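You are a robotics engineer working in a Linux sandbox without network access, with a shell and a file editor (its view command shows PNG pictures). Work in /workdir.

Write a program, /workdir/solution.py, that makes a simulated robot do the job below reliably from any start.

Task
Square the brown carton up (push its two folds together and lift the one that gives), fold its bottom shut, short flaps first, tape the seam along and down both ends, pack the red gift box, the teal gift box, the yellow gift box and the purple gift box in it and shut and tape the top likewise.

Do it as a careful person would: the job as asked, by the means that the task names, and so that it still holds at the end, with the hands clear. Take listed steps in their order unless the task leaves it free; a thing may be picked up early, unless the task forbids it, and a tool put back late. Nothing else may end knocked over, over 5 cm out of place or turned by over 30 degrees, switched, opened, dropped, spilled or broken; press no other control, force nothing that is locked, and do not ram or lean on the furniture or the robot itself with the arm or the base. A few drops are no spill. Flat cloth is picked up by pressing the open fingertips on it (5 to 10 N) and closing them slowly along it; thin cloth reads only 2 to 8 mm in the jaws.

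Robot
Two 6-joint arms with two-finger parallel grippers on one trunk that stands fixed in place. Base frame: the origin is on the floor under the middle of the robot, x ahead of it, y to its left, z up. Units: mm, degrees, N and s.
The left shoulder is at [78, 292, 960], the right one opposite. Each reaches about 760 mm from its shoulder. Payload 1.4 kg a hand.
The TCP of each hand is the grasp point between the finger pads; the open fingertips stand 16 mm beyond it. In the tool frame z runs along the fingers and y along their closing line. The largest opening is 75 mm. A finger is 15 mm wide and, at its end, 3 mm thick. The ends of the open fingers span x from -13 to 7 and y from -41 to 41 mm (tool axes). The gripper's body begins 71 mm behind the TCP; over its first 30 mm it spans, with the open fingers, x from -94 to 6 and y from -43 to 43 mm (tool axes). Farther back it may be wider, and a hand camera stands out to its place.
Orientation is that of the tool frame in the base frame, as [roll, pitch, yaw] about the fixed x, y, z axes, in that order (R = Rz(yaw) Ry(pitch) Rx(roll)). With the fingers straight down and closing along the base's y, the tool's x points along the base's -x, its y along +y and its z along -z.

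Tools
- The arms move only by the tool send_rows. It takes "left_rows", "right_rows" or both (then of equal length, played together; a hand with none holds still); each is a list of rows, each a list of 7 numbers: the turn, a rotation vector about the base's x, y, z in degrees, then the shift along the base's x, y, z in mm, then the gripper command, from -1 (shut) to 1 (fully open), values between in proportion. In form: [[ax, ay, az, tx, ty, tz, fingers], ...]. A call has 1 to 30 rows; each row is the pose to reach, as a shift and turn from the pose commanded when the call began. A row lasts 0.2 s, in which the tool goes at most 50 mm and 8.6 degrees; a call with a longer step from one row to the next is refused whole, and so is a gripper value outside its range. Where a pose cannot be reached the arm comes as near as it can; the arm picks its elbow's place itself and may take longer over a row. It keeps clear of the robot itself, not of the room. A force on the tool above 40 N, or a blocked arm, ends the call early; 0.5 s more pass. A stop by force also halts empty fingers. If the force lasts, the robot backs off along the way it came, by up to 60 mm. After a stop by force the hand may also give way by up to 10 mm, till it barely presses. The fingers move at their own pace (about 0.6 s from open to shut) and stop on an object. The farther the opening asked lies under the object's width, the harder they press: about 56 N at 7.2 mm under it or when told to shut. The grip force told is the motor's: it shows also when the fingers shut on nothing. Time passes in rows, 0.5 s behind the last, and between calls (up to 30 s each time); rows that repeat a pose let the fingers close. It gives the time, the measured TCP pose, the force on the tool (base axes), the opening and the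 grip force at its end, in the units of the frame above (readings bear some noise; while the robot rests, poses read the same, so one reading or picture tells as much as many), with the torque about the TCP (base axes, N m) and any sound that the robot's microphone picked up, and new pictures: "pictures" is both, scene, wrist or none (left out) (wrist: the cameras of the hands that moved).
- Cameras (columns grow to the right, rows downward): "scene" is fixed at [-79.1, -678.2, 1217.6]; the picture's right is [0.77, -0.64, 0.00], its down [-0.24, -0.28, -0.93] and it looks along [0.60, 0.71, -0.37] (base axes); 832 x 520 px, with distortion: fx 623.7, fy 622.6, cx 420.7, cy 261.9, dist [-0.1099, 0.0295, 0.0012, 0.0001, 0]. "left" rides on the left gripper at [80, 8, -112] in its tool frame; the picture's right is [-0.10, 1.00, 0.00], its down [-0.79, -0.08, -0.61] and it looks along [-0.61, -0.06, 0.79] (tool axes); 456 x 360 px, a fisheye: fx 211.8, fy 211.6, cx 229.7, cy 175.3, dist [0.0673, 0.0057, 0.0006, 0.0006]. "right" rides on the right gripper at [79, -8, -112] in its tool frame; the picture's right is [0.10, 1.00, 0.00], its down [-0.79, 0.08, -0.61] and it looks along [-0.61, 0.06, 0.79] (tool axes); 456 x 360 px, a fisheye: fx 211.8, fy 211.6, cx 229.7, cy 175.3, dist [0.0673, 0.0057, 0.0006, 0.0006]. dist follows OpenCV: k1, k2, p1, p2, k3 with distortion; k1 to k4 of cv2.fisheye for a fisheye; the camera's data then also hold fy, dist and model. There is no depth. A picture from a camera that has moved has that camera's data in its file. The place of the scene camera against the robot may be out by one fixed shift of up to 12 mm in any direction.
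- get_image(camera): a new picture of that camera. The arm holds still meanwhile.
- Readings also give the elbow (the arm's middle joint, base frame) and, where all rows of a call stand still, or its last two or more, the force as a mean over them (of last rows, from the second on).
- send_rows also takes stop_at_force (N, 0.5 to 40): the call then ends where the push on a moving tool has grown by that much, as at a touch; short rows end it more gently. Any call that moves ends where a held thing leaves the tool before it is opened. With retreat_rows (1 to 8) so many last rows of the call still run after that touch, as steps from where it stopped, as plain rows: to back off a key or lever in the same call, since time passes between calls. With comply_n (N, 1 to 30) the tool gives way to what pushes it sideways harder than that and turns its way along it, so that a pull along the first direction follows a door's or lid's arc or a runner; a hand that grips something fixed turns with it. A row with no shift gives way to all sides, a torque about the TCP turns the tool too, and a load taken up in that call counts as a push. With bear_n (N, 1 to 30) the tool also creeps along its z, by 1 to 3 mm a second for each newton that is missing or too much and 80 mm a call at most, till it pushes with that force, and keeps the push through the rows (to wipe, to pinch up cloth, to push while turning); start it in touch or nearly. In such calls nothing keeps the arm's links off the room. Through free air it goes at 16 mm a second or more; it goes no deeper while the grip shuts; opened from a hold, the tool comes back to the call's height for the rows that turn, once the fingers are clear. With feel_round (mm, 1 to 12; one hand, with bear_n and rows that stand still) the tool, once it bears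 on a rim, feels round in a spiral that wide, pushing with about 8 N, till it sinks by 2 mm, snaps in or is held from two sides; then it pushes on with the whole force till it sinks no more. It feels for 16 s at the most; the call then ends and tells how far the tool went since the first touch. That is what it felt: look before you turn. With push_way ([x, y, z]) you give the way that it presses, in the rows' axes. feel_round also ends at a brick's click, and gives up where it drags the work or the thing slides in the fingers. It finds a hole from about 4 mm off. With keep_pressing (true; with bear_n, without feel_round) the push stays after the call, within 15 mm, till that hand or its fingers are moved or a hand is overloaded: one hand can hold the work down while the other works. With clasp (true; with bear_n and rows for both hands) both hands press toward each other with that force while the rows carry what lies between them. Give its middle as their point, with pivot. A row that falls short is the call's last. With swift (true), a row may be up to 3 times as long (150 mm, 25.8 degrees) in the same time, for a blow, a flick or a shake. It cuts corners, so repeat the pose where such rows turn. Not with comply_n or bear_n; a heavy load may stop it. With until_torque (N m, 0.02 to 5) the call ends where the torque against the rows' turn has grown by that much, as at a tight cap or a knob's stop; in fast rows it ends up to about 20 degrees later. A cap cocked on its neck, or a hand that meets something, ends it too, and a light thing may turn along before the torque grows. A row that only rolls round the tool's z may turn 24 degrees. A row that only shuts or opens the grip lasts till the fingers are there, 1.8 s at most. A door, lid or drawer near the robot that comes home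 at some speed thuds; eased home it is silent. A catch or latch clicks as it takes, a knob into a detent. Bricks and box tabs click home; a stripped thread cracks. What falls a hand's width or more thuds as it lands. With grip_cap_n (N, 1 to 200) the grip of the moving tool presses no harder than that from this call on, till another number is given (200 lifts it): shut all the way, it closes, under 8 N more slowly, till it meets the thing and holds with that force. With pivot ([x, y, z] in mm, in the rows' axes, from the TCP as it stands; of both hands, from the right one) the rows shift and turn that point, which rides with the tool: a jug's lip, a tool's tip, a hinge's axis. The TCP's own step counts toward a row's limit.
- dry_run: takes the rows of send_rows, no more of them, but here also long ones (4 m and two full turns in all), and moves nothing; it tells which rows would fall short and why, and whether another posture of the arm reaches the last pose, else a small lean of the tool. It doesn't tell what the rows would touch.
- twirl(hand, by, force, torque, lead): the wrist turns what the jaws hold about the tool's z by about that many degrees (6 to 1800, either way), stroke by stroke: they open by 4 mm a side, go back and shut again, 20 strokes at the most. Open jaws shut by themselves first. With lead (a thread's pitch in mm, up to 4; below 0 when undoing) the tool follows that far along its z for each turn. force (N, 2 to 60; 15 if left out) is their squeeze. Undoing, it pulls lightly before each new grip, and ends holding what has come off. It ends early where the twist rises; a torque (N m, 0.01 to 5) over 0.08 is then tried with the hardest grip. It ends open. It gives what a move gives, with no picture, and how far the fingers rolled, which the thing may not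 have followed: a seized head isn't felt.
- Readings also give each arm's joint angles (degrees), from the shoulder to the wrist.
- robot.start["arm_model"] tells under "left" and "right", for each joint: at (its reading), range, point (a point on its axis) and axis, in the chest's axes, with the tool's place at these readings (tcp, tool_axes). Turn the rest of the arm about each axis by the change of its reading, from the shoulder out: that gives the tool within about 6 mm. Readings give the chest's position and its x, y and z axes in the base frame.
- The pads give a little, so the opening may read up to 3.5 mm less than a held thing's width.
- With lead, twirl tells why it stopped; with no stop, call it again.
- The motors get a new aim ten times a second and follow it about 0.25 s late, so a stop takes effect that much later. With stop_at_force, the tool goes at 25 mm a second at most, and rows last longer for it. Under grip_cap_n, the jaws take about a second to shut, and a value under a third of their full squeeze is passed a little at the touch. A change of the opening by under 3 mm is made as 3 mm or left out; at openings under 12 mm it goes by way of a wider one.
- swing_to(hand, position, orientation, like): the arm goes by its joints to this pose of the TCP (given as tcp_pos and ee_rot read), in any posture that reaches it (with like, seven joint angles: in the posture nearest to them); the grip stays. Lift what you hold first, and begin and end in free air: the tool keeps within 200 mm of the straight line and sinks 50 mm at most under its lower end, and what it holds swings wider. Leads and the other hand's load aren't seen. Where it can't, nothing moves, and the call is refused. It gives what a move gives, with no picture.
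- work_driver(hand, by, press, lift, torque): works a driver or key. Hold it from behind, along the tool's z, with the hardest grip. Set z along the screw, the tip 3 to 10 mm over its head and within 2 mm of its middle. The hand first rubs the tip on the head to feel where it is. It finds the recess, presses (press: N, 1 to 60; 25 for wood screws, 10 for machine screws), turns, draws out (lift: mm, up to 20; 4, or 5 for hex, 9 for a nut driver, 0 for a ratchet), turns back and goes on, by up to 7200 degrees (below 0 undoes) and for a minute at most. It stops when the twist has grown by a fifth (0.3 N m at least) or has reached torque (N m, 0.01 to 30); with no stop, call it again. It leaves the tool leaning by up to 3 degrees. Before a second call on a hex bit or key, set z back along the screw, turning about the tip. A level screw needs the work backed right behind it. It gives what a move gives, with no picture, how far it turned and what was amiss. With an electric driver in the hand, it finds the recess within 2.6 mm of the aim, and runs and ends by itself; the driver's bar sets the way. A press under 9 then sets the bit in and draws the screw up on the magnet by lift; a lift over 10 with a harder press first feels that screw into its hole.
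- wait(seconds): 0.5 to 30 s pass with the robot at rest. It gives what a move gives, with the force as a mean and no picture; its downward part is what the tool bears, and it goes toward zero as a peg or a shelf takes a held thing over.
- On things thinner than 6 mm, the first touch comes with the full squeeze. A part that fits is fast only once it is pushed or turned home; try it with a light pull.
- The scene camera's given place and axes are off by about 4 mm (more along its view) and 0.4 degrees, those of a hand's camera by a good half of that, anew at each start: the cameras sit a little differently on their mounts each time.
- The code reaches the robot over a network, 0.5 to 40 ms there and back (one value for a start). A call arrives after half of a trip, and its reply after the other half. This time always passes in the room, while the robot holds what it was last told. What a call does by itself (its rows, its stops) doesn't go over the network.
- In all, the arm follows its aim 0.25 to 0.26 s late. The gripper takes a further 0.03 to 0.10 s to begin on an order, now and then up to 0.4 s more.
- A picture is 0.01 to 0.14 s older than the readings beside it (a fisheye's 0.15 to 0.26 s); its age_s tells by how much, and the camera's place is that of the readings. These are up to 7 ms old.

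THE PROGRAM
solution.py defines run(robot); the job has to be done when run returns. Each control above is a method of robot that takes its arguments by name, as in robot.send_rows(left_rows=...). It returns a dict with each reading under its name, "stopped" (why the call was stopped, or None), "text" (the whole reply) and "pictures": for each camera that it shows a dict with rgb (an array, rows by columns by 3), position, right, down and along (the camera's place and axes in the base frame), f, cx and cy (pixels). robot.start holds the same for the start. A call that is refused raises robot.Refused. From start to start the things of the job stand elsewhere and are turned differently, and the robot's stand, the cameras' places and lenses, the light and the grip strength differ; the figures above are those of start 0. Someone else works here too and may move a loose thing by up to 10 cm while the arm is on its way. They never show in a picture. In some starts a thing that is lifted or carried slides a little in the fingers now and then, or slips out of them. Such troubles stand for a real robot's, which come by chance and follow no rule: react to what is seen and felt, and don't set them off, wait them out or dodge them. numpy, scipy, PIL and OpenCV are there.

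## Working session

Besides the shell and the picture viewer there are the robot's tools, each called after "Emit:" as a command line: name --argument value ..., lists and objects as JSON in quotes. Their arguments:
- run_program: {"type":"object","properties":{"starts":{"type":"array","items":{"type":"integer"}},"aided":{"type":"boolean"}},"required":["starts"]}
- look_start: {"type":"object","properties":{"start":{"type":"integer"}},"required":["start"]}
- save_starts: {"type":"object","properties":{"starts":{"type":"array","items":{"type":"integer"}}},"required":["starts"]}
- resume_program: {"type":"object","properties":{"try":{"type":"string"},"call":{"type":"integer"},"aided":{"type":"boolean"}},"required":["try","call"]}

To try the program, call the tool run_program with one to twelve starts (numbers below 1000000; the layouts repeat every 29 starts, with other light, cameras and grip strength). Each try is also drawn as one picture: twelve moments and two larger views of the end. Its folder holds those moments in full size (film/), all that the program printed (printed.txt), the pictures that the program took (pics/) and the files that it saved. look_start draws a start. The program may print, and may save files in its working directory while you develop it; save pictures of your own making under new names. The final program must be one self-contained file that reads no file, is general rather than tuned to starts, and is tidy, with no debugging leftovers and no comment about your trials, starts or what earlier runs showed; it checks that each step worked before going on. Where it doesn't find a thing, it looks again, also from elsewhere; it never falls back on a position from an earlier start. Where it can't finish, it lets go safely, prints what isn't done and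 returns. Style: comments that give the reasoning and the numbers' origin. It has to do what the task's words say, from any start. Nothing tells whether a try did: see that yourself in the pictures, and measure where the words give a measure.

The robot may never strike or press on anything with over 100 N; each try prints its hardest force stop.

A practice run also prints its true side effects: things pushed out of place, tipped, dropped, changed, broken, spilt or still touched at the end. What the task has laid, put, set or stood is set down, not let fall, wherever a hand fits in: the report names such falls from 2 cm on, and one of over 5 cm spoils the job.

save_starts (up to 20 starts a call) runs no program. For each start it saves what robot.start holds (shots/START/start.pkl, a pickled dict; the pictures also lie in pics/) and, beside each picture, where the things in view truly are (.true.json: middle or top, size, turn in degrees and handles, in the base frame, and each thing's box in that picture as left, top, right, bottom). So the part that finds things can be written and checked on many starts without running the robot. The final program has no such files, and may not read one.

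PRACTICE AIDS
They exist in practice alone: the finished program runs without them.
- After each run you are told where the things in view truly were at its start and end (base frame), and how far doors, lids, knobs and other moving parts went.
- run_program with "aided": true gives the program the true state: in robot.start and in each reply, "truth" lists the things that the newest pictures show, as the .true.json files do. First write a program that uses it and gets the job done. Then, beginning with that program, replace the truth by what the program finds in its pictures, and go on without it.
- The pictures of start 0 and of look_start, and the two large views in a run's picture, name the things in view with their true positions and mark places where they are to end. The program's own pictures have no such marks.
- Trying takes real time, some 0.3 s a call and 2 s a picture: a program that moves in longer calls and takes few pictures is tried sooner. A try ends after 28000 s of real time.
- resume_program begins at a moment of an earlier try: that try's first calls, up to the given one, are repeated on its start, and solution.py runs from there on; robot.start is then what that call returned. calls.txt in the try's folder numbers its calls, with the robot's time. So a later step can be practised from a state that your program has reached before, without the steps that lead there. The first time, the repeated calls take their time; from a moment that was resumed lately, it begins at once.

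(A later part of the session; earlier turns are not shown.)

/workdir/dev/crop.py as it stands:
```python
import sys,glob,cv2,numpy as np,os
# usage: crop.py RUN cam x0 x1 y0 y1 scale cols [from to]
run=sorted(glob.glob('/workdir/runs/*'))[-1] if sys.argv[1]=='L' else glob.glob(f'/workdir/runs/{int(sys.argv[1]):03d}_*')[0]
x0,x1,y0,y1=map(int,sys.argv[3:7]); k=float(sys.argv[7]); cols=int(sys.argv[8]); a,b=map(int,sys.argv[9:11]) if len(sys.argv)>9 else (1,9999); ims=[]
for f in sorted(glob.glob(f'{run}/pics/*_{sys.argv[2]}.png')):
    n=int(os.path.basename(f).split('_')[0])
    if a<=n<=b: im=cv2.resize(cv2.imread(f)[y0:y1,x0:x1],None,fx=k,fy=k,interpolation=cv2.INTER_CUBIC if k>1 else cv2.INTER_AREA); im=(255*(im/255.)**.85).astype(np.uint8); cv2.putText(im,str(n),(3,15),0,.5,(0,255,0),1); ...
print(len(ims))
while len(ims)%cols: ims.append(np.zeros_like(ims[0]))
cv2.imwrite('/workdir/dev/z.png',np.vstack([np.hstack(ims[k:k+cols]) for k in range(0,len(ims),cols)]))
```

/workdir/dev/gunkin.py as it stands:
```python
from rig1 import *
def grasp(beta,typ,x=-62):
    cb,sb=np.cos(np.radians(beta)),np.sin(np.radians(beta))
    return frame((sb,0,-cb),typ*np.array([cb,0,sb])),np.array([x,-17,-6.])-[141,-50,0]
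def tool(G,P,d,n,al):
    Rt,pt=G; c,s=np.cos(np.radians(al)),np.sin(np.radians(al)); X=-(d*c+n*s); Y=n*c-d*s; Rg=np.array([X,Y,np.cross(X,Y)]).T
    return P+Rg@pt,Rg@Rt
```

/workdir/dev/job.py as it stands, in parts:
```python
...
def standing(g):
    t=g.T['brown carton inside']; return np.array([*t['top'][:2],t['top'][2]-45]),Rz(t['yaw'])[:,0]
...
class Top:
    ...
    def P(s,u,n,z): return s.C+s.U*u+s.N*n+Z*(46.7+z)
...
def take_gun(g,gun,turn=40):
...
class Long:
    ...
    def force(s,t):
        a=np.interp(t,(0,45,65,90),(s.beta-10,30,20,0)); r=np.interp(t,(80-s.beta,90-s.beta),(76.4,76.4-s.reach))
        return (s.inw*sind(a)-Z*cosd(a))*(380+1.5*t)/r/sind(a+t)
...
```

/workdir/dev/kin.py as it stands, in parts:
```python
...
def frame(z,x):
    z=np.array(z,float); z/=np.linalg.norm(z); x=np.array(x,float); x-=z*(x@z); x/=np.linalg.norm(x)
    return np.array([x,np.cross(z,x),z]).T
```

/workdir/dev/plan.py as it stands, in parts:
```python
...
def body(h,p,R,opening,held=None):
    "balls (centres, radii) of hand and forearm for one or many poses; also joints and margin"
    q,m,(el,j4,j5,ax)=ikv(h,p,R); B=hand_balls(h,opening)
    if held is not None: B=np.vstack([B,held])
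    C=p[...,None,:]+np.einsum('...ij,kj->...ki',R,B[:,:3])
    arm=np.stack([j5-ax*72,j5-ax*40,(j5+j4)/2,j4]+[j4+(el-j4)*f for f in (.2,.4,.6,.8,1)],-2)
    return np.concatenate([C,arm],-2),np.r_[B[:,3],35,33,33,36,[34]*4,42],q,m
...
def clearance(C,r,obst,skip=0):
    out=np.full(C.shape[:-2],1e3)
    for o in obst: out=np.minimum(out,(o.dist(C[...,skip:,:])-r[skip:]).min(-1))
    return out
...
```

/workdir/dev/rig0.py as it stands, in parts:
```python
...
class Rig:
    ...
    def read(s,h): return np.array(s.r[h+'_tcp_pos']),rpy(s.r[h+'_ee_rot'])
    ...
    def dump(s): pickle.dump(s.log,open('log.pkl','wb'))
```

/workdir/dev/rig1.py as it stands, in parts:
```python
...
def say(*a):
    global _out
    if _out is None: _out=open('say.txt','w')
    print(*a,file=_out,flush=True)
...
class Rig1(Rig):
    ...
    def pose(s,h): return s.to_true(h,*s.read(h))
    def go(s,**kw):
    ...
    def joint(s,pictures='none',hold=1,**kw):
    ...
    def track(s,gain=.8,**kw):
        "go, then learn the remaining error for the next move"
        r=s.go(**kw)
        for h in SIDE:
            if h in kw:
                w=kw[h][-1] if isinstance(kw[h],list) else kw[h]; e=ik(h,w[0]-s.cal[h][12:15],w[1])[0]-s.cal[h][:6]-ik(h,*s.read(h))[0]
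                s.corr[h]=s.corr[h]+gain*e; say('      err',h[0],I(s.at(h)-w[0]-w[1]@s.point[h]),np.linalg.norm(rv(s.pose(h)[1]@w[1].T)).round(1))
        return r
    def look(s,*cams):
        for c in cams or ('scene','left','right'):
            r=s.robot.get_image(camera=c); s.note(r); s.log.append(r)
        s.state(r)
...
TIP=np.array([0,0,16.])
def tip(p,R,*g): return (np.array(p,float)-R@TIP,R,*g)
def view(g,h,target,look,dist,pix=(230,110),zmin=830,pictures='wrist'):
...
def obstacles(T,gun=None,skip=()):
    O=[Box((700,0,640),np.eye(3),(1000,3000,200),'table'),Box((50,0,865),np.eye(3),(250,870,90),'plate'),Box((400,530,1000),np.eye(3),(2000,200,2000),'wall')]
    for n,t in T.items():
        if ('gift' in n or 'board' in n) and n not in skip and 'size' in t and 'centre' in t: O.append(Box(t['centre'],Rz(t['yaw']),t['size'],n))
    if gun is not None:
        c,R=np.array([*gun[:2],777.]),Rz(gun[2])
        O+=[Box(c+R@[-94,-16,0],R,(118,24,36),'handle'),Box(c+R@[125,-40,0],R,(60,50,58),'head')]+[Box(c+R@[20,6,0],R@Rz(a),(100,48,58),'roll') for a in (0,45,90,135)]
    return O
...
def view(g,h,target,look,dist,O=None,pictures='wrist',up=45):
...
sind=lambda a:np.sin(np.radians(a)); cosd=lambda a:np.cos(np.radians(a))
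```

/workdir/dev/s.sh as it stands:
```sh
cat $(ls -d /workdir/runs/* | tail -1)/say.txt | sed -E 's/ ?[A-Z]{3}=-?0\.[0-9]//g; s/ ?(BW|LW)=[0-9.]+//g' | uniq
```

```bash
cd /workdir; sh dev/s.sh; python3 dev/crop.py L scene 250 650 0 380 0.75 5
```

```text
state restored
    BBF=1.3 LBF=93.3 RBF=90.8 RW=88.3 [ 429 -156  866]y-82.0t90
[ 505. -145.  866.] [ 0.14 -0.99  0.  ]
5.864382527245599 24.480043780073274 0.9651055660482043 0.521448352462682
[[-0.46, -0.13, -0.88], [0.88, -0.17, -0.44]] [88. 64. 95. 45.]
[[0.55, 0.06, -0.83], [-0.77, 0.42, -0.48]] [77. 56. 67. 33.]
96 233.8 l(-5,-107,126) F(5,-3,2) o0 r(6,112,132) F(3,0,1) o0  
97 235.3 l(-4,-108,92) F(2,-3,2) o0 r(6,114,93) F(-7,0,-2) o0  
      err l (3,-1,4) 0.4
      err r (0,-1,0) 1.0
98 236.4 l(-4,-105,83) F(0,1,0) o0 r(4,105,80) F(-6,0,-2) o0  
      err l (-2,-1,7) 0.4
      err r (-1,1,1) 0.4
    BBF=1.3 LBF=93.3 RBF=90.8 RW=88.3 [ 429 -156  866]y-82.0t90 [ 792 -147  873]y-74.0t0
100 239.4 l(-11,-81,60) F(4,-2,-4) o0 r(3,88,63) F(-3,1,-10) o0  
    BBF=8.7 FBF=7.6 LBF=93.3 RBF=90.7 RW=88.3 [ 429 -156  866]y-82.0t90
102 241.1 l(-11,-66,56) F(5,-1,-5) o0 r(2,70,59) F(-4,-1,-8) o0  
      err l (9,8,-5) 3.0
      err r (-9,1,-6) 2.5
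    BBF=22.3 FBF=19.0 LBF=93.3 RBF=90.7 RW=88.3 [ 429 -156  866]y-82.0t90
104 242.4 l(-12,-51,49) F(4,-3,-5) o0 r(3,55,51) F(-3,-1,-6) o0  
      err l (5,8,-5) 1.8
      err r (-6,1,-7) 1.9
    BBF=36.0 FBF=32.7 LBF=93.3 RBF=90.7 RW=88.3 [ 429 -156  866]y-82.0t90
106 244.4 l(-9,-36,30) F(6,-2,-6) o0 r(4,37,34) F(-4,-1,-5) o0  
      err l (2,4,-9) 1.4
      err r (-3,1,-7) 0.9
    BBF=54.8 FBF=53.1 LBF=93.3 RBF=90.7 RW=88.4 [ 429 -156  866]y-82.0t90
108 246.3 l(-7,-32,12) F(-1,1,-7) o0 r(4,25,17) F(-4,0,-4) o0  
      err l (-4,2,-11) 2.2
      err r (-4,1,-7) 0.9
    BBF=75.8 FBF=78.3 FTF=2.7 LBF=93.3 RBF=90.7 RW=88.4 [ 426 -157  866]y-82.0t90
110 248.0 l(-2,-30,2) F(-1,1,-9) o0 r(7,22,5) F(0,-1,-8) o0  
      err l (-5,-3,-2) 1.2
      err r (-2,-3,1) 0.6
    BBF=90.3 FBF=90.4 FTF=2.0 LBF=93.3 RBF=90.8 RW=88.3 [ 427 -157  866]y-82.0t90
112 254.4 l(-5,-30,1) F(0,0,-12) o0 r(8,23,3) F(-1,0,-11) o0  
    BBF=90.4 FBF=90.4 FTF=1.3 LBF=93.3 RBF=91.3 RW=88.3 [ 427 -156  866]y-82.0t90
114 257.7 l(-7,-34,35) F(-2,2,-1) o0 r(3,37,44) F(2,-1,1) o0  
115 259.1 l(-4,-63,102) F(0,1,1) o0 r(3,70,111) F(-1,0,0) o0  
    BBF=52.7 FBF=52.8 LBF=93.3 RBF=90.7 RW=88.0 [ 429 -155  866]y-82.0t90
10
```

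```bash
cd /workdir
cat >> dev/job.py <<'E'
def holder(g,b,u,O):
    "left open gripper over the seam"
    best=[]
    for pitch in range(35,90,5):
        for s in (1,-1):
            R=frame(b.U*cosd(pitch)-Z*sind(pitch),-s*b.U); W=np.array([b.P(u,0,z)-R@TIP for z in (5,50,90)]); C,r,q,m=body('left',W,np.array([R]*3),75)
            best.append((min(m.min(),14)+min(clearance(C,r,O+[Box(b.C,b.B,(227,101,157))],30).min(),15)+pitch/20,pitch,s,R))
    sc,pitch,s,R=max(best,key=lambda e:e[0]); say('holder',sc,pitch,s); return R
def hold_down(g,b,u,R,F=22):
    g.point=dict(g.point,left=TIP); g.easy=True; g.joint(left=tip(b.P(u,0,95),R,1)); g.easy=False; g.track(left=tip(b.P(u,0,65),R,1),step=15)
    for z,o,f in ((45,.9,8),(30,.5,13),(15,.2,17),(4,.1,F)): g.go(left=tip(b.P(u,0,z),R,o,-f*Z),step=8); g.look('scene')
E
cat > solution.py <<'E'
import sys; sys.path.insert(0,'/workdir/dev')
from job import *
def run(robot):
    g=Rig1(robot,20); g.n0=116; g.look('scene')
    C,U=(np.array([503.,-146,866]),Rz(-82)[:,0]) if robot.start['clock']==0 else standing(g); say(C,U)
    O=obstacles(g.T)
    g.go(left=(g.pose('left')[0]+[-60,120,20],g.pose('left')[1]),right=(g.pose('right')[0]+[-60,-150,20],g.pose('right')[1]))
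    take_gun(g,(460,-529,-10))
    b=Top(g,C,U); g.point=dict(g.point,right=GB[0].T@-GB[1])
    gun=lambda u,z,ph,F=0*Z:(*tool(GB,b.P(u,0,z),-U,Z,90-ph),-1,F+4.5*Z)
    g.joint(right=gun(200,0,-3)); g.track(right=gun(190,-10,-3)); g.look('right','scene')
    view(g,'left',b.P(190,0,10),U*.8+b.N*.5-Z*.3,260,O+[Box(C+Z*25,b.B,(227,160,157))]); 
    R=holder(g,b,-30,O); hold_down(g,b,-30,R)
    g.track(right=gun(150,-45,-3),step=10); g.track(right=gun(140,-45,-3),step=10); g.look('right','scene','left')
    g.dump()
E
OMP_NUM_THREADS=1 python3 dev/fake.py | cut -c1-200 | grep -v '^ *$' | tail -22
```

```text
132 0.0 r(428,-567,771) F(-1,1,0) o49  
      err r (0,0,0) 0.0
133 0.0 r(428,-567,771) F(-1,1,0) o0  
134 0.0 r(438,-571,828) F(-1,1,0) o0  
135 0.0 r(434,-567,988) F(-1,1,0) o0  
138 0.0 r(207,26,39) F(-1,1,0) o0  
139 0.0 r(197,27,29) F(-1,1,0) o0  
      err r (27,-3,39) 7.1
142 0.0 l(59,-7,121) F(0,1,0) o75  
holder 22.96126217716815 35 1
eased left 1.0
143 0.0 l(-30,0,95) F(0,1,0) o75  
144 0.0 l(-30,0,65) F(0,1,0) o75  
      err l (0,0,0) 0.0
145 0.0 l(-56,-17,-19) F(0,1,0) o71  
147 0.0 l(-77,-32,-69) F(0,1,0) o56  
149 0.0 l(-97,-47,-110) F(0,1,0) o45  
151 0.0 l(-122,-68,-149) F(0,1,0) o41  
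153 0.0 r(152,8,-36) F(-1,1,0) o0  
      err r (8,-1,9) 1.7
154 0.0 r(141,2,-43) F(-1,1,0) o0  
      err r (2,0,2) 0.4
```

```bash
cd /workdir; python3 - <<'E'
s=open('/workdir/dev/job.py').read()
s=s.replace("for z in (5,50,90)])","for z in (5,30,60)])").replace("min(m.min(),14)+","min(m.min(),7)+").replace("F=22):","F=18):").replace("((45,.9,8),(30,.5,13),(15,.2,17),(4,.1,F))","((45,.9,8),(30,.4,12),(15,.1,15),(4,-.1,F))")
open('/workdir/dev/job.py','w').write(s)
E
sed -i 's/holder(g,b,-30,O); hold_down(g,b,-30,R)/holder(g,b,-40,O); hold_down(g,b,-40,R)/' solution.py
OMP_NUM_THREADS=1 python3 dev/fake.py | cut -c1-200 | grep -v '^ *$' | tail -13
```

```text
holder 24.0 40 1
eased left 4.0
143 0.0 l(-40,0,95) F(0,1,0) o75  
144 0.0 l(-40,0,65) F(0,1,0) o75  
      err l (0,0,0) 0.0
145 0.0 l(-65,-15,-14) F(0,1,0) o71  
147 0.0 l(-81,-27,-56) F(0,1,0) o52  
149 0.0 l(-95,-38,-89) F(0,1,0) o41  
151 0.0 l(-110,-49,-118) F(0,1,0) o34  
153 0.0 r(152,8,-36) F(-1,1,0) o0  
      err r (8,-1,9) 1.7
154 0.0 r(141,2,-43) F(-1,1,0) o0  
      err r (2,0,2) 0.4
```

Emit:
resume_program --try "046_start20" --call 116 --aided true

```text
start 20: the program ran to its end; ended at 332 s after 41 calls; force stops 0; side effects: carton back bottom is still touched; carton front bottom is still touched; tape gun is still touched; picture: runs/047_start20/film.png
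truly, at the start (base frame, mm): red gift box middle [485.0, 70.0, 786.0], turned 89.0 degrees; brown carton inside top [358.0, -156.0, 818.0], turned -84.0 degrees; teal gift box middle [492.0, 170.0, 786.0], turned 82.0 degrees; yellow gift box middle [385.0, 77.0, 786.0], turned 84.0 degrees; purple gift box middle [393.0, 177.0, 786.0], turned 91.0 degrees; brown carton left bottom flap middle [314.0, -126.0, 748.0], turned to 0.0 degrees (shut 90.0, open 0.0); brown carton front bottom flap middle [314.0, -161.0, 742.0], turned to 0.0 degrees (shut 90.0, open 0.0); brown carton left wall middle [399.0, -117.0, 748.0], turned to 2.0 degrees (shut 90.0, open 0.0); brown carton back bottom flap middle [331.0, -310.0, 751.0], turned to 0.0 degrees (shut 90.0, open 0.0); brown carton back wall middle [419.0, -301.0, 751.0], turned to 178.0 degrees (shut 90.0, open 0.0); brown carton right bottom flap middle [338.0, -345.0, 744.0], turned to -0.0 degrees (shut 90.0, open 0.0); brown carton left top flap middle [483.0, -107.0, 748.0], turned to 0.0 degrees (shut 90.0, open 0.0); brown carton front top flap middle [491.0, -142.0, 742.0], turned to 0.0 degrees (shut 90.0, open 0.0); brown carton right wall middle [423.0, -336.0, 744.0], turned to 2.0 degrees (shut 90.0, open 0.0); gift board middle [439.0, 123.0, 744.0], turned 86.0 degrees; brown carton back top flap middle [507.0, -291.0, 751.0], turned to 0.0 degrees (shut 90.0, open 0.0)
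truly, at the end (base frame, mm): brown carton middle [429.0, -155.0, 866.0], turned -82.0 degrees; red gift box middle [484.0, 79.0, 786.0], turned 95.0 degrees; brown carton inside top [505.0, -144.0, 911.0], turned -82.0 degrees; teal gift box middle [492.0, 170.0, 786.0], turned 82.0 degrees; yellow gift box middle [385.0, 77.0, 786.0], turned 84.0 degrees; purple gift box middle [393.0, 177.0, 786.0], turned 91.0 degrees; brown carton left bottom flap middle [494.0, -74.0, 911.0], turned to 93.2 degrees (shut 90.0, open 0.0); brown carton front bottom flap middle [467.0, -150.0, 923.0], turned to 81.8 degrees (shut 90.0, open 0.0); brown carton back bottom flap middle [545.0, -143.0, 923.0], turned to 81.1 degrees (shut 90.0, open 0.0); red tape gun middle [514.0, -337.0, 988.0], turned 136.0 degrees; brown carton left wall middle [490.0, -36.0, 866.0], turned to 87.9 degrees (shut 90.0, open 0.0); brown carton back wall middle [582.0, -138.0, 866.0], turned to 92.1 degrees (shut 90.0, open 0.0); brown carton right bottom flap middle [518.0, -219.0, 913.0], turned to 90.7 degrees (shut 90.0, open 0.0); brown carton left top flap middle [490.0, -36.0, 782.0], turned to 0.0 degrees (shut 90.0, open 0.0); brown carton right wall middle [522.0, -257.0, 866.0], turned to 87.9 degrees (shut 90.0, open 0.0); brown carton front top flap middle [429.0, -155.0, 778.0], turned to 0.0 degrees (shut 90.0, open 0.0)
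truly, parts that move: brown carton left bottom flap turns from 90 (shut) to 0 (open) degrees: 0 at the start, 0 to 93.3 on the way, 93.2 at the end; brown carton front bottom flap turns from 90 (shut) to 0 (open) degrees: 0 at the start, 0 to 90.4 on the way, 81.8 at the end; brown carton left wall turns from 90 (shut) to 0 (open) degrees: 2 at the start, 2 to 88.4 on the way, 87.9 at the end; brown carton back bottom flap turns from 90 (shut) to 0 (open) degrees: 0 at the start, 0 to 90.4 on the way, 81.1 at the end; brown carton back wall turns from 90 (shut) to 0 (open) degrees: 178 at the start, 91.6 to 178 on the way, 92.1 at the end; brown carton right bottom flap turns from 90 (shut) to 0 (open) degrees: -0 at the start, -0 to 91.3 on the way, 90.7 at the end; brown carton left top flap turns from 90 (shut) to 0 (open) degrees: 0 at the start, 0 to 0 on the way, 0 at the end; brown carton front top flap turns from 90 (shut) to 0 (open) degrees: 0 at the start, 0 to 2.7 on the way, 0 at the end
STOPPED stopped in row 6 (left hand): the arm was blocked (hand on something outside); the commanded pose is now the measured one
STOPPED stopped in row 23 (left hand): the arm was blocked (hand on something outside); the commanded pose is now the measured one
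```

```bash
cd /workdir; sh dev/s.sh | tail -32; python3 dev/mont.py L scene,left,right 0 9999 4 400
```

```text
      err r (3,2,8) 1.5
131 289.2 r(439,-588,772) F(-1,0,0) o49  
      err r (-2,1,1) 0.5
132 290.1 r(440,-588,771) F(1,-2,0) o49  
      err r (-1,1,0) 0.4
133 291.8 r(442,-589,772) F(0,-1,-1) o22  
134 294.1 r(440,-591,804) F(1,2,4) o22  
135 296.6 r(441,-591,970) F(4,-6,7) o22  
    BBF=52.7 FBF=52.8 G[ 475 -555  974]y29.0t1 LBF=93.3 RBF=90.7 [ 429 -155  866]y-82.0t90
138 305.1 r(193,1,3) F(-1,0,4) o22  
139 306.0 r(182,0,-6) F(-1,1,4) o22  
      err r (-1,8,4) 1.9
    BBF=52.7 FBF=52.8 G[ 540 -385 1041]y112.0t89 LBF=93.3 RBF=90.7 RW=88.0 [ 429 -155  866]y-82.0t90
142 309.9 l(58,-6,128) F(2,-1,1) o0  
holder 24.0 40 1
eased left 4.0
143 313.4 l(-39,1,102) F(1,-2,0) o75  
144 314.6 l(-39,0,76) F(-1,1,-1) o75  
      err l (0,-2,11) 0.3
145 318.0 l(-55,-13,21) F(6,-3,-4) o71  
    BBF=78.9 FBF=64.2 G[ 540 -385 1041]y112.0t89 LBF=93.3 RBF=90.7 RW=88.0 [ 428 -155  866]y-82.0t90
147 319.9 l(-56,-18,8) F(1,0,-11) o53  
    BBF=90.3 FBF=85.3 G[ 540 -385 1041]y112.0t89 LBF=93.2 RBF=90.7 RW=88.0 [ 429 -155  866]y-82.0t90
149 322.1 l(-38,-6,25) F(0,1,-2) o41 stopped in row 6 (left hand): the arm was blocked (hand on something outside); the commanded pose is now the measured one 
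    BBF=76.5 FBF=74.1 G[ 526 -381 1013]y138.0t83 LBF=93.2 RBF=90.7 RW=88.0 [ 429 -155  866]y-82.0t90
151 327.8 l(-32,0,18) F(0,0,-3) o34 stopped in row 23 (left hand): the arm was blocked (hand on something outside); the commanded pose is now the measured one 
    BBF=82.7 FBF=83.5 G[ 512 -377  986]y147.0t78 LBF=93.2 RBF=90.8 RW=88.0 [ 429 -155  866]y-82.0t90
153 329.7 r(128,-51,-95) F(-1,1,3) o22  
      err r (-54,15,-50) 12.7
154 331.6 r(129,-24,-60) F(-2,1,3) o22  
      err r (-25,8,-15) 3.8
    BBF=81.1 FBF=81.8 G[ 514 -337  988]y136.0t86 LBF=93.2 RBF=90.7 RW=87.9 [ 429 -155  866]y-82.0t90
/workdir/runs/047_start20 14
```

View /workdir/dev/z.png

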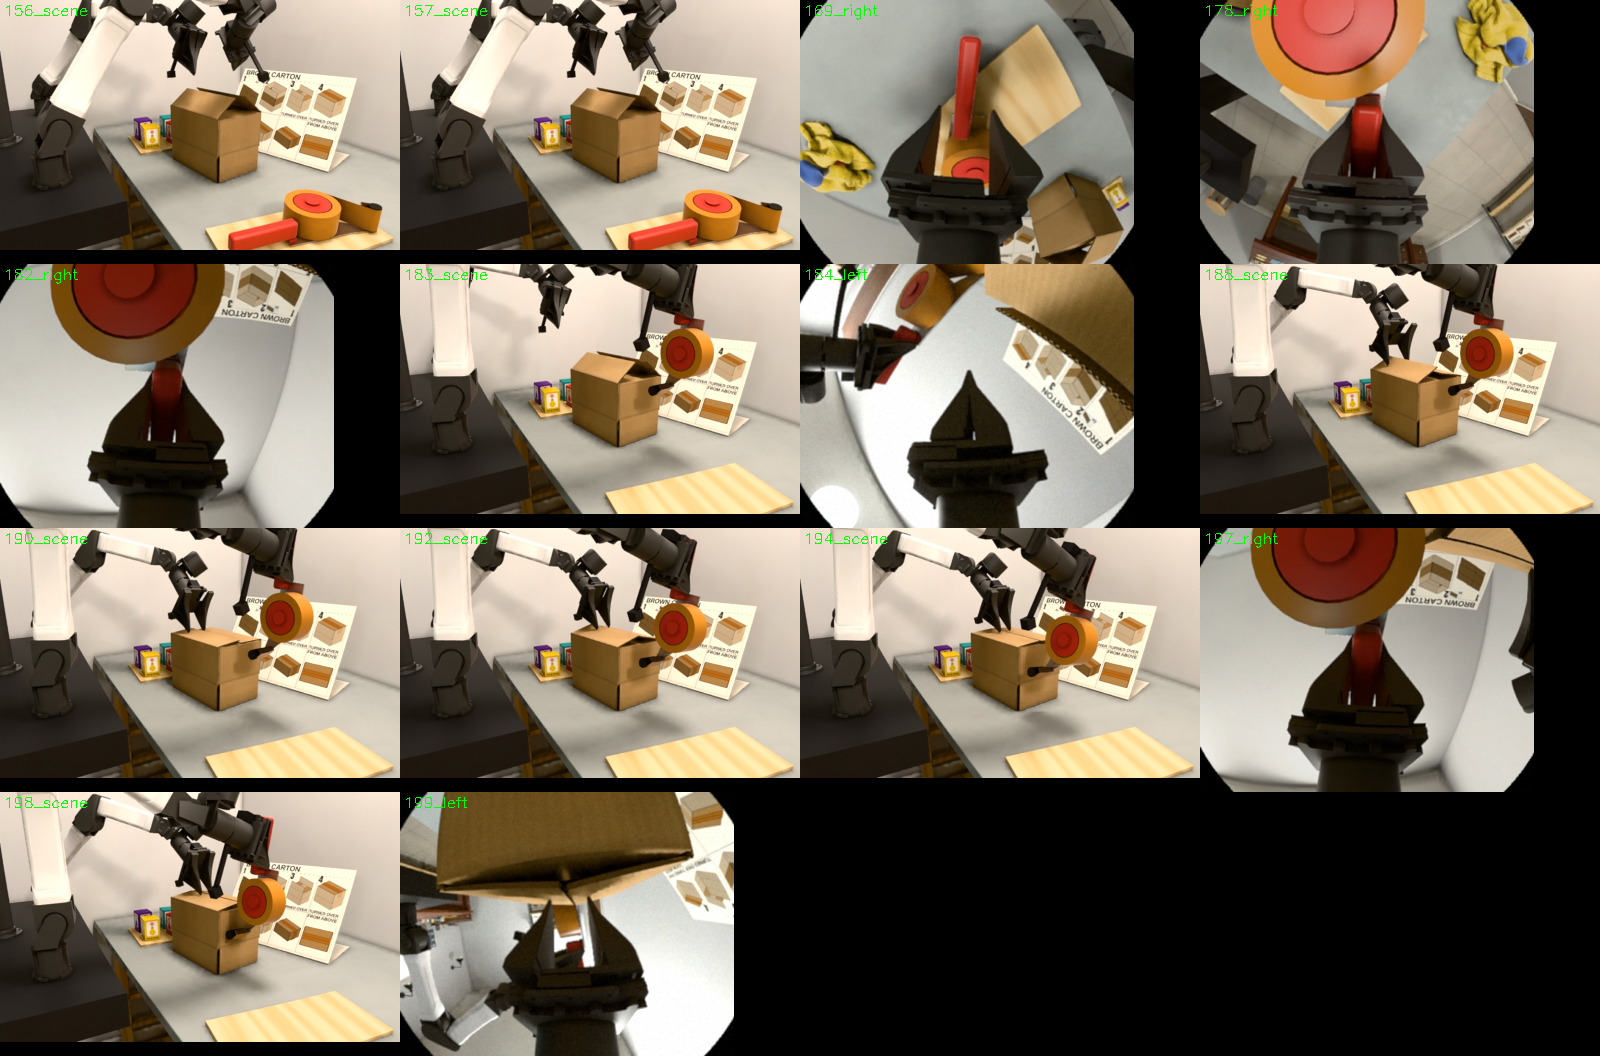

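```bash
cd /workdir
python3 - <<'E'
import cv2,numpy as np
f=lambda n,x0,x1,y0,y1,k:cv2.resize(cv2.imread(f'/workdir/runs/047_start20/pics/{n}_scene.png')[y0:y1,x0:x1],None,fx=k,fy=k,interpolation=cv2.INTER_CUBIC)
a=np.hstack([f(183,490,670,120,300,3),f(156,640,820,340,520,3),f(198,440,620,160,340,3)]); cv2.imwrite('/workdir/dev/z.png',(255*(a/255.)**.7).astype(np.uint8))
E
```

```text
(no output)
```

View /workdir/dev/z.png

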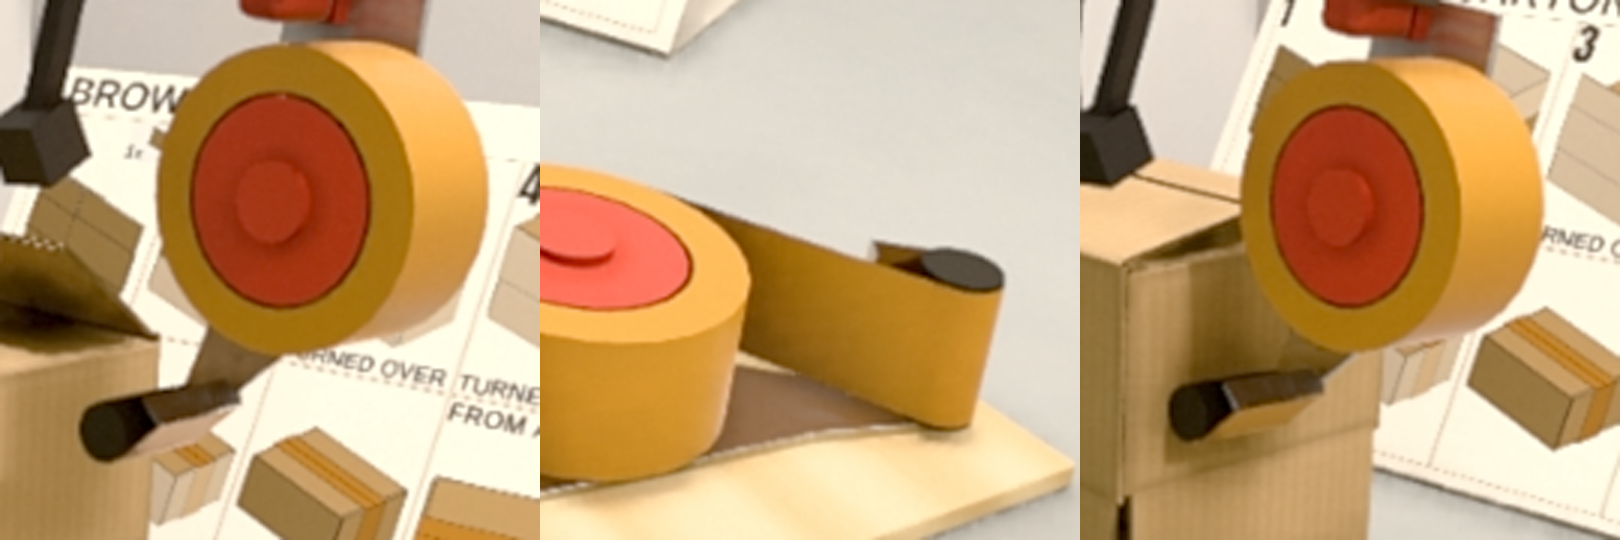

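```bash
cd /workdir; cat > solution.py <<'E'
import sys; sys.path.insert(0,'/workdir/dev')
from job import *
def run(robot):
    g=Rig1(robot,20); g.n0=147; g.look('scene'); g.gun=True; g.easy=False
    C,U=(np.array([503.,-146,866]),Rz(-82)[:,0]) if robot.start['clock']==0 else standing(g); say(C,U)
    b=Top(g,C,U); g.point=dict(left=TIP,right=GB[0].T@-GB[1]); Rl=frame(U*cosd(40)-Z*sind(40),-U)
    gun=lambda u,z,ph,F=0*Z:(*tool(GB,b.P(u,0,z),-U,Z,90-ph),-1,F+4.5*Z)
    def look(): g.look('scene'); say('      F',b.M@g.force('right'))
    g.track(right=gun(160,-45,-3),step=10); g.track(right=gun(140,-45,-3),step=10); look()
    g.go(right=gun(126,-45,-3,-2*U),step=5); look()
    g.go(right=gun(126,-45,-3,-4*U),step=5); look()
    g.go(right=gun(126,-20,-3,-3*U),step=5); look()
    g.go(right=gun(126,0,-3,-3*U),step=5); look()
    g.go(right=gun(122,14,0,-2*U-2*Z),step=5); look()
    g.go(right=gun(110,18,3,-1*U-5*Z),step=5); look()
    g.go(right=gun(80,18,3,-1*U-8*Z),step=5); look(); g.look('left','right')
    g.dump()
E
OMP_NUM_THREADS=1 python3 dev/fake.py | cut -c1-200 | grep -v '^ *$' | tail -3
```

```text
      F [ 0. -0.  0.]
165 0.0 r(74,-67,-47) F(-1,1,0) o0  
      F [0. 0. 0.]
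```

Emit:
resume_program --try "047_start20" --call 147 --aided true

```text
start 20: the program ran to its end; ended at 335 s after 20 calls; force stops 0; side effects: carton back bottom is still touched; carton front bottom is still touched; tape gun is still touched; picture: runs/048_start20/film.png
truly, at the start (base frame, mm): red gift box middle [485.0, 70.0, 786.0], turned 89.0 degrees; brown carton inside top [358.0, -156.0, 818.0], turned -84.0 degrees; teal gift box middle [492.0, 170.0, 786.0], turned 82.0 degrees; yellow gift box middle [385.0, 77.0, 786.0], turned 84.0 degrees; purple gift box middle [393.0, 177.0, 786.0], turned 91.0 degrees; brown carton left bottom flap middle [314.0, -126.0, 748.0], turned to 0.0 degrees (shut 90.0, open 0.0); brown carton front bottom flap middle [314.0, -161.0, 742.0], turned to 0.0 degrees (shut 90.0, open 0.0); brown carton left wall middle [399.0, -117.0, 748.0], turned to 2.0 degrees (shut 90.0, open 0.0); brown carton back bottom flap middle [331.0, -310.0, 751.0], turned to 0.0 degrees (shut 90.0, open 0.0); brown carton back wall middle [419.0, -301.0, 751.0], turned to 178.0 degrees (shut 90.0, open 0.0); brown carton right bottom flap middle [338.0, -345.0, 744.0], turned to -0.0 degrees (shut 90.0, open 0.0); brown carton left top flap middle [483.0, -107.0, 748.0], turned to 0.0 degrees (shut 90.0, open 0.0); brown carton front top flap middle [491.0, -142.0, 742.0], turned to 0.0 degrees (shut 90.0, open 0.0); brown carton right wall middle [423.0, -336.0, 744.0], turned to 2.0 degrees (shut 90.0, open 0.0); gift board middle [439.0, 123.0, 744.0], turned 86.0 degrees; brown carton back top flap middle [507.0, -291.0, 751.0], turned to 0.0 degrees (shut 90.0, open 0.0)
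truly, at the end (base frame, mm): brown carton middle [426.0, -147.0, 866.0], turned -83.0 degrees; red gift box middle [484.0, 79.0, 786.0], turned 95.0 degrees; brown carton inside top [502.0, -139.0, 911.0], turned -83.0 degrees; teal gift box middle [492.0, 170.0, 786.0], turned 82.0 degrees; yellow gift box middle [385.0, 77.0, 786.0], turned 84.0 degrees; purple gift box middle [393.0, 177.0, 786.0], turned 91.0 degrees; brown carton left bottom flap middle [493.0, -69.0, 911.0], turned to 93.2 degrees (shut 90.0, open 0.0); brown carton front bottom flap middle [464.0, -143.0, 920.0], turned to 85.3 degrees (shut 90.0, open 0.0); red tape gun middle [497.0, -296.0, 1018.0], turned -142.0 degrees; brown carton left wall middle [490.0, -31.0, 866.0], turned to 87.4 degrees (shut 90.0, open 0.0); brown carton back bottom flap middle [541.0, -141.0, 917.0], turned to 90.3 degrees (shut 90.0, open 0.0); brown carton back wall middle [579.0, -136.0, 866.0], turned to 92.6 degrees (shut 90.0, open 0.0); brown carton right bottom flap middle [512.0, -215.0, 913.0], turned to 90.7 degrees (shut 90.0, open 0.0); brown carton left top flap middle [490.0, -31.0, 781.0], turned to 0.0 degrees (shut 90.0, open 0.0); brown carton front top flap middle [426.0, -147.0, 778.0], turned to 0.0 degrees (shut 90.0, open 0.0); brown carton right wall middle [515.0, -253.0, 866.0], turned to 87.4 degrees (shut 90.0, open 0.0)
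truly, parts that move: brown carton left bottom flap turns from 90 (shut) to 0 (open) degrees: 0 at the start, 0 to 93.3 on the way, 93.2 at the end; brown carton front bottom flap turns from 90 (shut) to 0 (open) degrees: 0 at the start, 0 to 85.3 on the way, 85.3 at the end; brown carton left wall turns from 90 (shut) to 0 (open) degrees: 2 at the start, 2 to 88 on the way, 87.4 at the end; brown carton back bottom flap turns from 90 (shut) to 0 (open) degrees: 0 at the start, 0 to 90.3 on the way, 90.3 at the end; brown carton back wall turns from 90 (shut) to 0 (open) degrees: 178 at the start, 92 to 178 on the way, 92.6 at the end; brown carton right bottom flap turns from 90 (shut) to 0 (open) degrees: -0 at the start, -0 to 90.7 on the way, 90.7 at the end; brown carton left top flap turns from 90 (shut) to 0 (open) degrees: 0 at the start, 0 to 0 on the way, 0 at the end; brown carton front top flap turns from 90 (shut) to 0 (open) degrees: 0 at the start, 0 to 0.7 on the way, 0 at the end
```

```bash
cd /workdir; sh dev/s.sh | tail -32; python3 dev/crop.py L scene 350 670 50 370 1.0 5
```

```text
state restored
    BBF=90.3 FBF=85.3 LBF=93.2 RBF=90.7 RW=88.0 [ 429 -155  866]y-82.0t90
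[ 505. -144.  866.] [ 0.14 -0.99  0.  ]
149 321.6 r(157,1,-43) F(-1,1,4) o22  
      err r (1,3,2) 0.5
150 322.8 r(140,2,-44) F(-2,2,3) o22  
      err r (2,0,1) 0.4
    BBF=90.3 FBF=85.3 G[ 534 -339 1006]y114.0t89 LBF=93.2 RBF=90.7 RW=88.0 [ 429 -155  866]y-82.0t90
      F [ 1.21 -0.16  4.17]
152 324.7 r(128,1,-43) F(-1,3,4) o22  
    BBF=90.3 FBF=85.3 G[ 530 -329 1007]y113.0t89 LBF=93.2 RBF=90.7 RW=88.0 [ 429 -155  866]y-82.0t90
      F [-0.8  -0.43  4.22]
154 326.0 r(127,1,-44) F(-1,4,4) o22  ['heard: rip']
    BBF=90.3 FBF=85.3 G[ 530 -329 1007]y113.0t89 LBF=93.2 RBF=90.7 RW=88.0 [ 429 -155  866]y-82.0t90
      F [-2.72 -0.59  4.38]
156 327.9 r(127,-2,-26) F(0,2,6) o22  
    BBF=90.3 FBF=85.3 G[ 530 -329 1024]y125.0t88 LBF=93.2 RBF=90.7 RW=88.0 [ 429 -155  866]y-82.0t90
      F [-1.29 -2.08  6.22]
158 329.7 r(127,-3,-7) F(0,3,4) o22  
    BBF=90.3 FBF=85.3 G[ 530 -329 1043]y126.0t88 LBF=93.2 RBF=90.7 RW=88.0 [ 430 -155  866]y-82.0t90
      F [-1.22 -2.32  6.41]
160 330.8 r(127,-11,-3) F(-1,2,6) o22  
    BBF=90.3 FBF=85.3 G[ 525 -321 1051]y-172.0t86 LBF=93.2 RBF=90.7 RW=88.0 [ 430 -155  866]y-82.0t90
      F [-0.99 -1.24  4.99]
162 332.7 r(127,-31,-19) F(-2,3,4) o22  
    BBF=90.3 FBF=85.3 G[ 514 -310 1038]y-143.0t82 LBF=93.2 RBF=90.7 RW=88.0 [ 430 -155  866]y-82.0t90
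      F [-1.35 -0.44  3.97]
164 335.3 r(118,-58,-40) F(0,4,4) o22  
    BBF=90.3 FBF=85.3 G[ 497 -296 1018]y-142.0t77 LBF=93.2 RBF=90.7 RW=87.4 [ 426 -147  866]y-83.0t90
      F [-3.04  0.66  2.57]
    BBF=90.3 FBF=85.3 G[ 497 -296 1018]y-142.0t77 LBF=93.2 RBF=90.7 RW=87.4 [ 426 -147  866]y-83.0t90
9
```

View /workdir/dev/z.png

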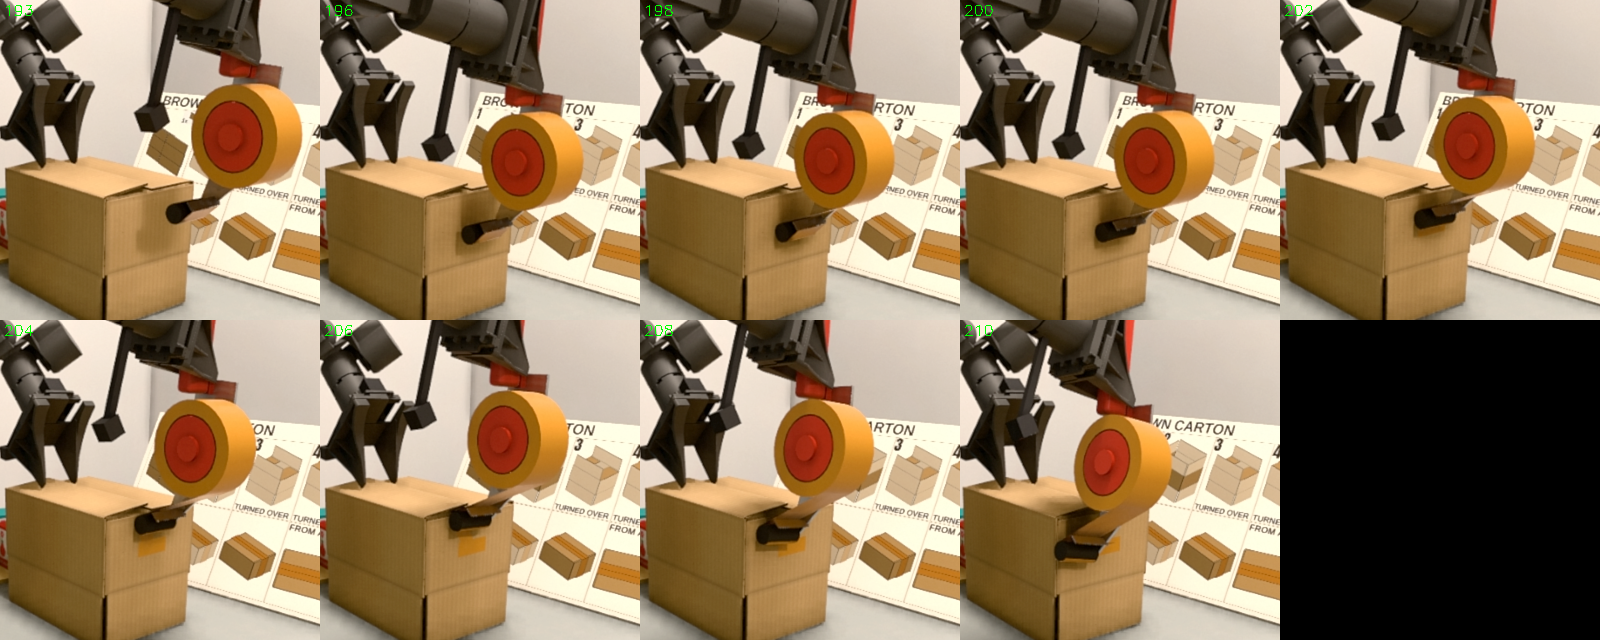

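```bash
cd /workdir; python3 dev/crop.py L scene 440 570 195 325 3.0 4 198 210; grep -n "rip" -r runs/048_start20/calls.txt | head -3; python3 - <<'E'
import pickle
L=pickle.load(open('/workdir/runs/048_start20/log.pkl','rb'))
for r in L:
    if 'rip' in r.get('text','').replace('grip',''): print({k:v for k,v in r.items() if k not in('pictures','truth','text') and 'left' not in k and 'right' not in k})
print({t['name'] for r in L for t in r.get('truth',[])})
E
```

```text
7
{'stopped': None, 'clock': 326.0, 'chest position': [-0.0, 0.1, 960.1], 'chest axes': [[1.0, 0.0, 0.0001], [0.0, 1.0, 0.0001], [-0.0001, -0.0001, 1.0]], 'heard': 'rip'}
{'yellow gift box', 'brown carton left top flap', 'brown carton right bottom flap', 'brown carton front top flap', 'brown carton left bottom flap', 'brown carton inside', 'brown carton back bottom flap', 'red tape gun', 'teal gift box', 'brown carton front bottom flap', 'brown carton right wall', 'brown carton left wall', 'brown carton back wall', 'brown carton', 'red gift box', 'purple gift box'}
```

View /workdir/dev/z.png

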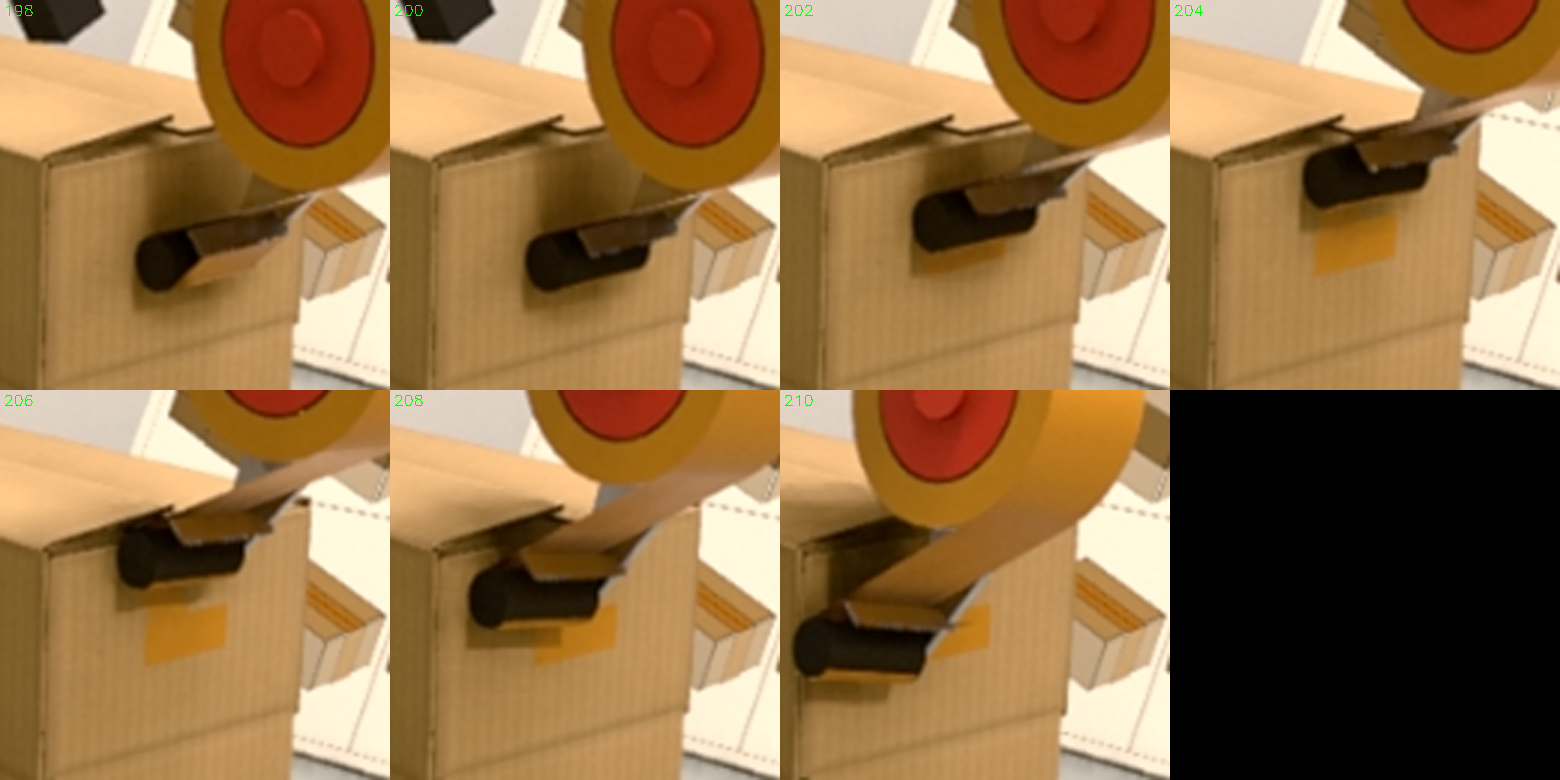

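```bash
cd /workdir
cat > solution.py <<'E'
import sys; sys.path.insert(0,'/workdir/dev')
from job import *
def run(robot):
    g=Rig1(robot,20); g.n0=152; g.look('scene'); g.gun=True; g.easy=False
    C,U=(np.array([503.,-146,866]),Rz(-82)[:,0]) if robot.start['clock']==0 else standing(g); say(C,U)
    b=Top(g,C,U); g.point=dict(left=TIP,right=GB[0].T@-GB[1]); Rl=frame(U*cosd(40)-Z*sind(40),-U)
    gun=lambda u,z,ph,F=0*Z:(*tool(GB,b.P(u,0,z),-U,Z,90-ph),-1,F+4.5*Z)
    def look(): g.look('scene'); say('      F',b.M@g.force('right')-4.3*Z)
    def step(*a,gain=.5,**k): g.track(gain,right=gun(*a),step=5,**k); look()
    step(126,-45,-3,-5*U); step(126,-30,-3,-5.5*U+Z); step(126,-15,-3,-5.5*U+Z); step(126,0,-3,-5*U+Z)
    step(122,16,0,-2*U+Z); step(108,20,3,-1*U); step(103,18,3,-1*U-5*Z); step(80,18,3,-1*U-6*Z); step(55,18,3,-1*U-6*Z)
    g.look('left'); g.corr['left']=np.zeros(6)
    g.go(left=[tip(b.P(-56,-12,12),Rl,.4),tip(b.P(-60,-12,40),Rl,.4)],step=8); look()
    g.dump()
E
OMP_NUM_THREADS=1 python3 dev/fake.py | cut -c1-200 | grep -v '^ *$' | tail -3
```

```text
      F [ 0.  -0.  -4.3]
175 0.0 l(-60,-12,40) F(0,1,0) o52  
      F [ 0.  -0.  -4.3]
```

Emit:
resume_program --try "048_start20" --call 152 --aided true

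```text
start 20: the program ran to its end; ended at 346 s after 22 calls; force stops 0; side effects: tape gun is still touched; picture: runs/049_start20/film.png
truly, at the start (base frame, mm): red gift box middle [485.0, 70.0, 786.0], turned 89.0 degrees; brown carton inside top [358.0, -156.0, 818.0], turned -84.0 degrees; teal gift box middle [492.0, 170.0, 786.0], turned 82.0 degrees; yellow gift box middle [385.0, 77.0, 786.0], turned 84.0 degrees; purple gift box middle [393.0, 177.0, 786.0], turned 91.0 degrees; brown carton left bottom flap middle [314.0, -126.0, 748.0], turned to 0.0 degrees (shut 90.0, open 0.0); brown carton front bottom flap middle [314.0, -161.0, 742.0], turned to 0.0 degrees (shut 90.0, open 0.0); brown carton left wall middle [399.0, -117.0, 748.0], turned to 2.0 degrees (shut 90.0, open 0.0); brown carton back bottom flap middle [331.0, -310.0, 751.0], turned to 0.0 degrees (shut 90.0, open 0.0); brown carton back wall middle [419.0, -301.0, 751.0], turned to 178.0 degrees (shut 90.0, open 0.0); brown carton right bottom flap middle [338.0, -345.0, 744.0], turned to -0.0 degrees (shut 90.0, open 0.0); brown carton left top flap middle [483.0, -107.0, 748.0], turned to 0.0 degrees (shut 90.0, open 0.0); brown carton front top flap middle [491.0, -142.0, 742.0], turned to 0.0 degrees (shut 90.0, open 0.0); brown carton right wall middle [423.0, -336.0, 744.0], turned to 2.0 degrees (shut 90.0, open 0.0); gift board middle [439.0, 123.0, 744.0], turned 86.0 degrees; brown carton back top flap middle [507.0, -291.0, 751.0], turned to 0.0 degrees (shut 90.0, open 0.0)
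truly, at the end (base frame, mm): brown carton middle [433.0, -83.0, 878.0], turned -83.0 degrees; brown carton inside top [509.0, -70.0, 922.0], turned -83.0 degrees; teal gift box middle [492.0, 170.0, 786.0], turned 82.0 degrees; yellow gift box middle [386.0, 77.0, 786.0], turned 84.0 degrees; purple gift box middle [392.0, 177.0, 786.0], turned 91.0 degrees; brown carton front bottom flap middle [462.0, -72.0, 951.0], turned to 52.7 degrees (shut 90.0, open 0.0); red tape gun middle [510.0, -242.0, 1048.0], turned -141.0 degrees; brown carton back bottom flap middle [555.0, -68.0, 951.0], turned to 53.2 degrees (shut 90.0, open 0.0); brown carton right bottom flap middle [519.0, -145.0, 932.0], turned to 90.7 degrees (shut 90.0, open 0.0); brown carton left bottom flap middle [499.0, 0.0, 914.0], turned to 93.2 degrees (shut 90.0, open 0.0); brown carton back wall middle [586.0, -72.0, 878.0], turned to 92.6 degrees (shut 90.0, open 0.0); brown carton right wall middle [522.0, -188.0, 890.0], turned to 87.4 degrees (shut 90.0, open 0.0); brown carton left wall middle [497.0, 33.0, 865.0], turned to 87.4 degrees (shut 90.0, open 0.0); brown carton front top flap middle [433.0, -93.0, 789.0], turned to -0.5 degrees (shut 90.0, open 0.0); brown carton right top flap middle [523.0, -198.0, 806.0], turned to -0.0 degrees (shut 90.0, open 0.0); brown carton back top flap middle [586.0, -82.0, 789.0], turned to 1.5 degrees (shut 90.0, open 0.0)
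truly, parts that move: brown carton left bottom flap turns from 90 (shut) to 0 (open) degrees: 0 at the start, 0 to 93.2 on the way, 93.2 at the end; brown carton front bottom flap turns from 90 (shut) to 0 (open) degrees: 0 at the start, 0 to 85.3 on the way, 52.7 at the end; brown carton left wall turns from 90 (shut) to 0 (open) degrees: 2 at the start, 2 to 88 on the way, 87.4 at the end; brown carton back bottom flap turns from 90 (shut) to 0 (open) degrees: 0 at the start, 0 to 90.3 on the way, 53.2 at the end; brown carton back wall turns from 90 (shut) to 0 (open) degrees: 178 at the start, 92 to 178 on the way, 92.6 at the end; brown carton right bottom flap turns from 90 (shut) to 0 (open) degrees: -0 at the start, -0 to 90.7 on the way, 90.7 at the end; brown carton left top flap turns from 90 (shut) to 0 (open) degrees: 0 at the start, 0 to 0 on the way, 0 at the end; brown carton front top flap turns from 90 (shut) to 0 (open) degrees: 0 at the start, -0.5 to 0 on the way, -0.5 at the end
```

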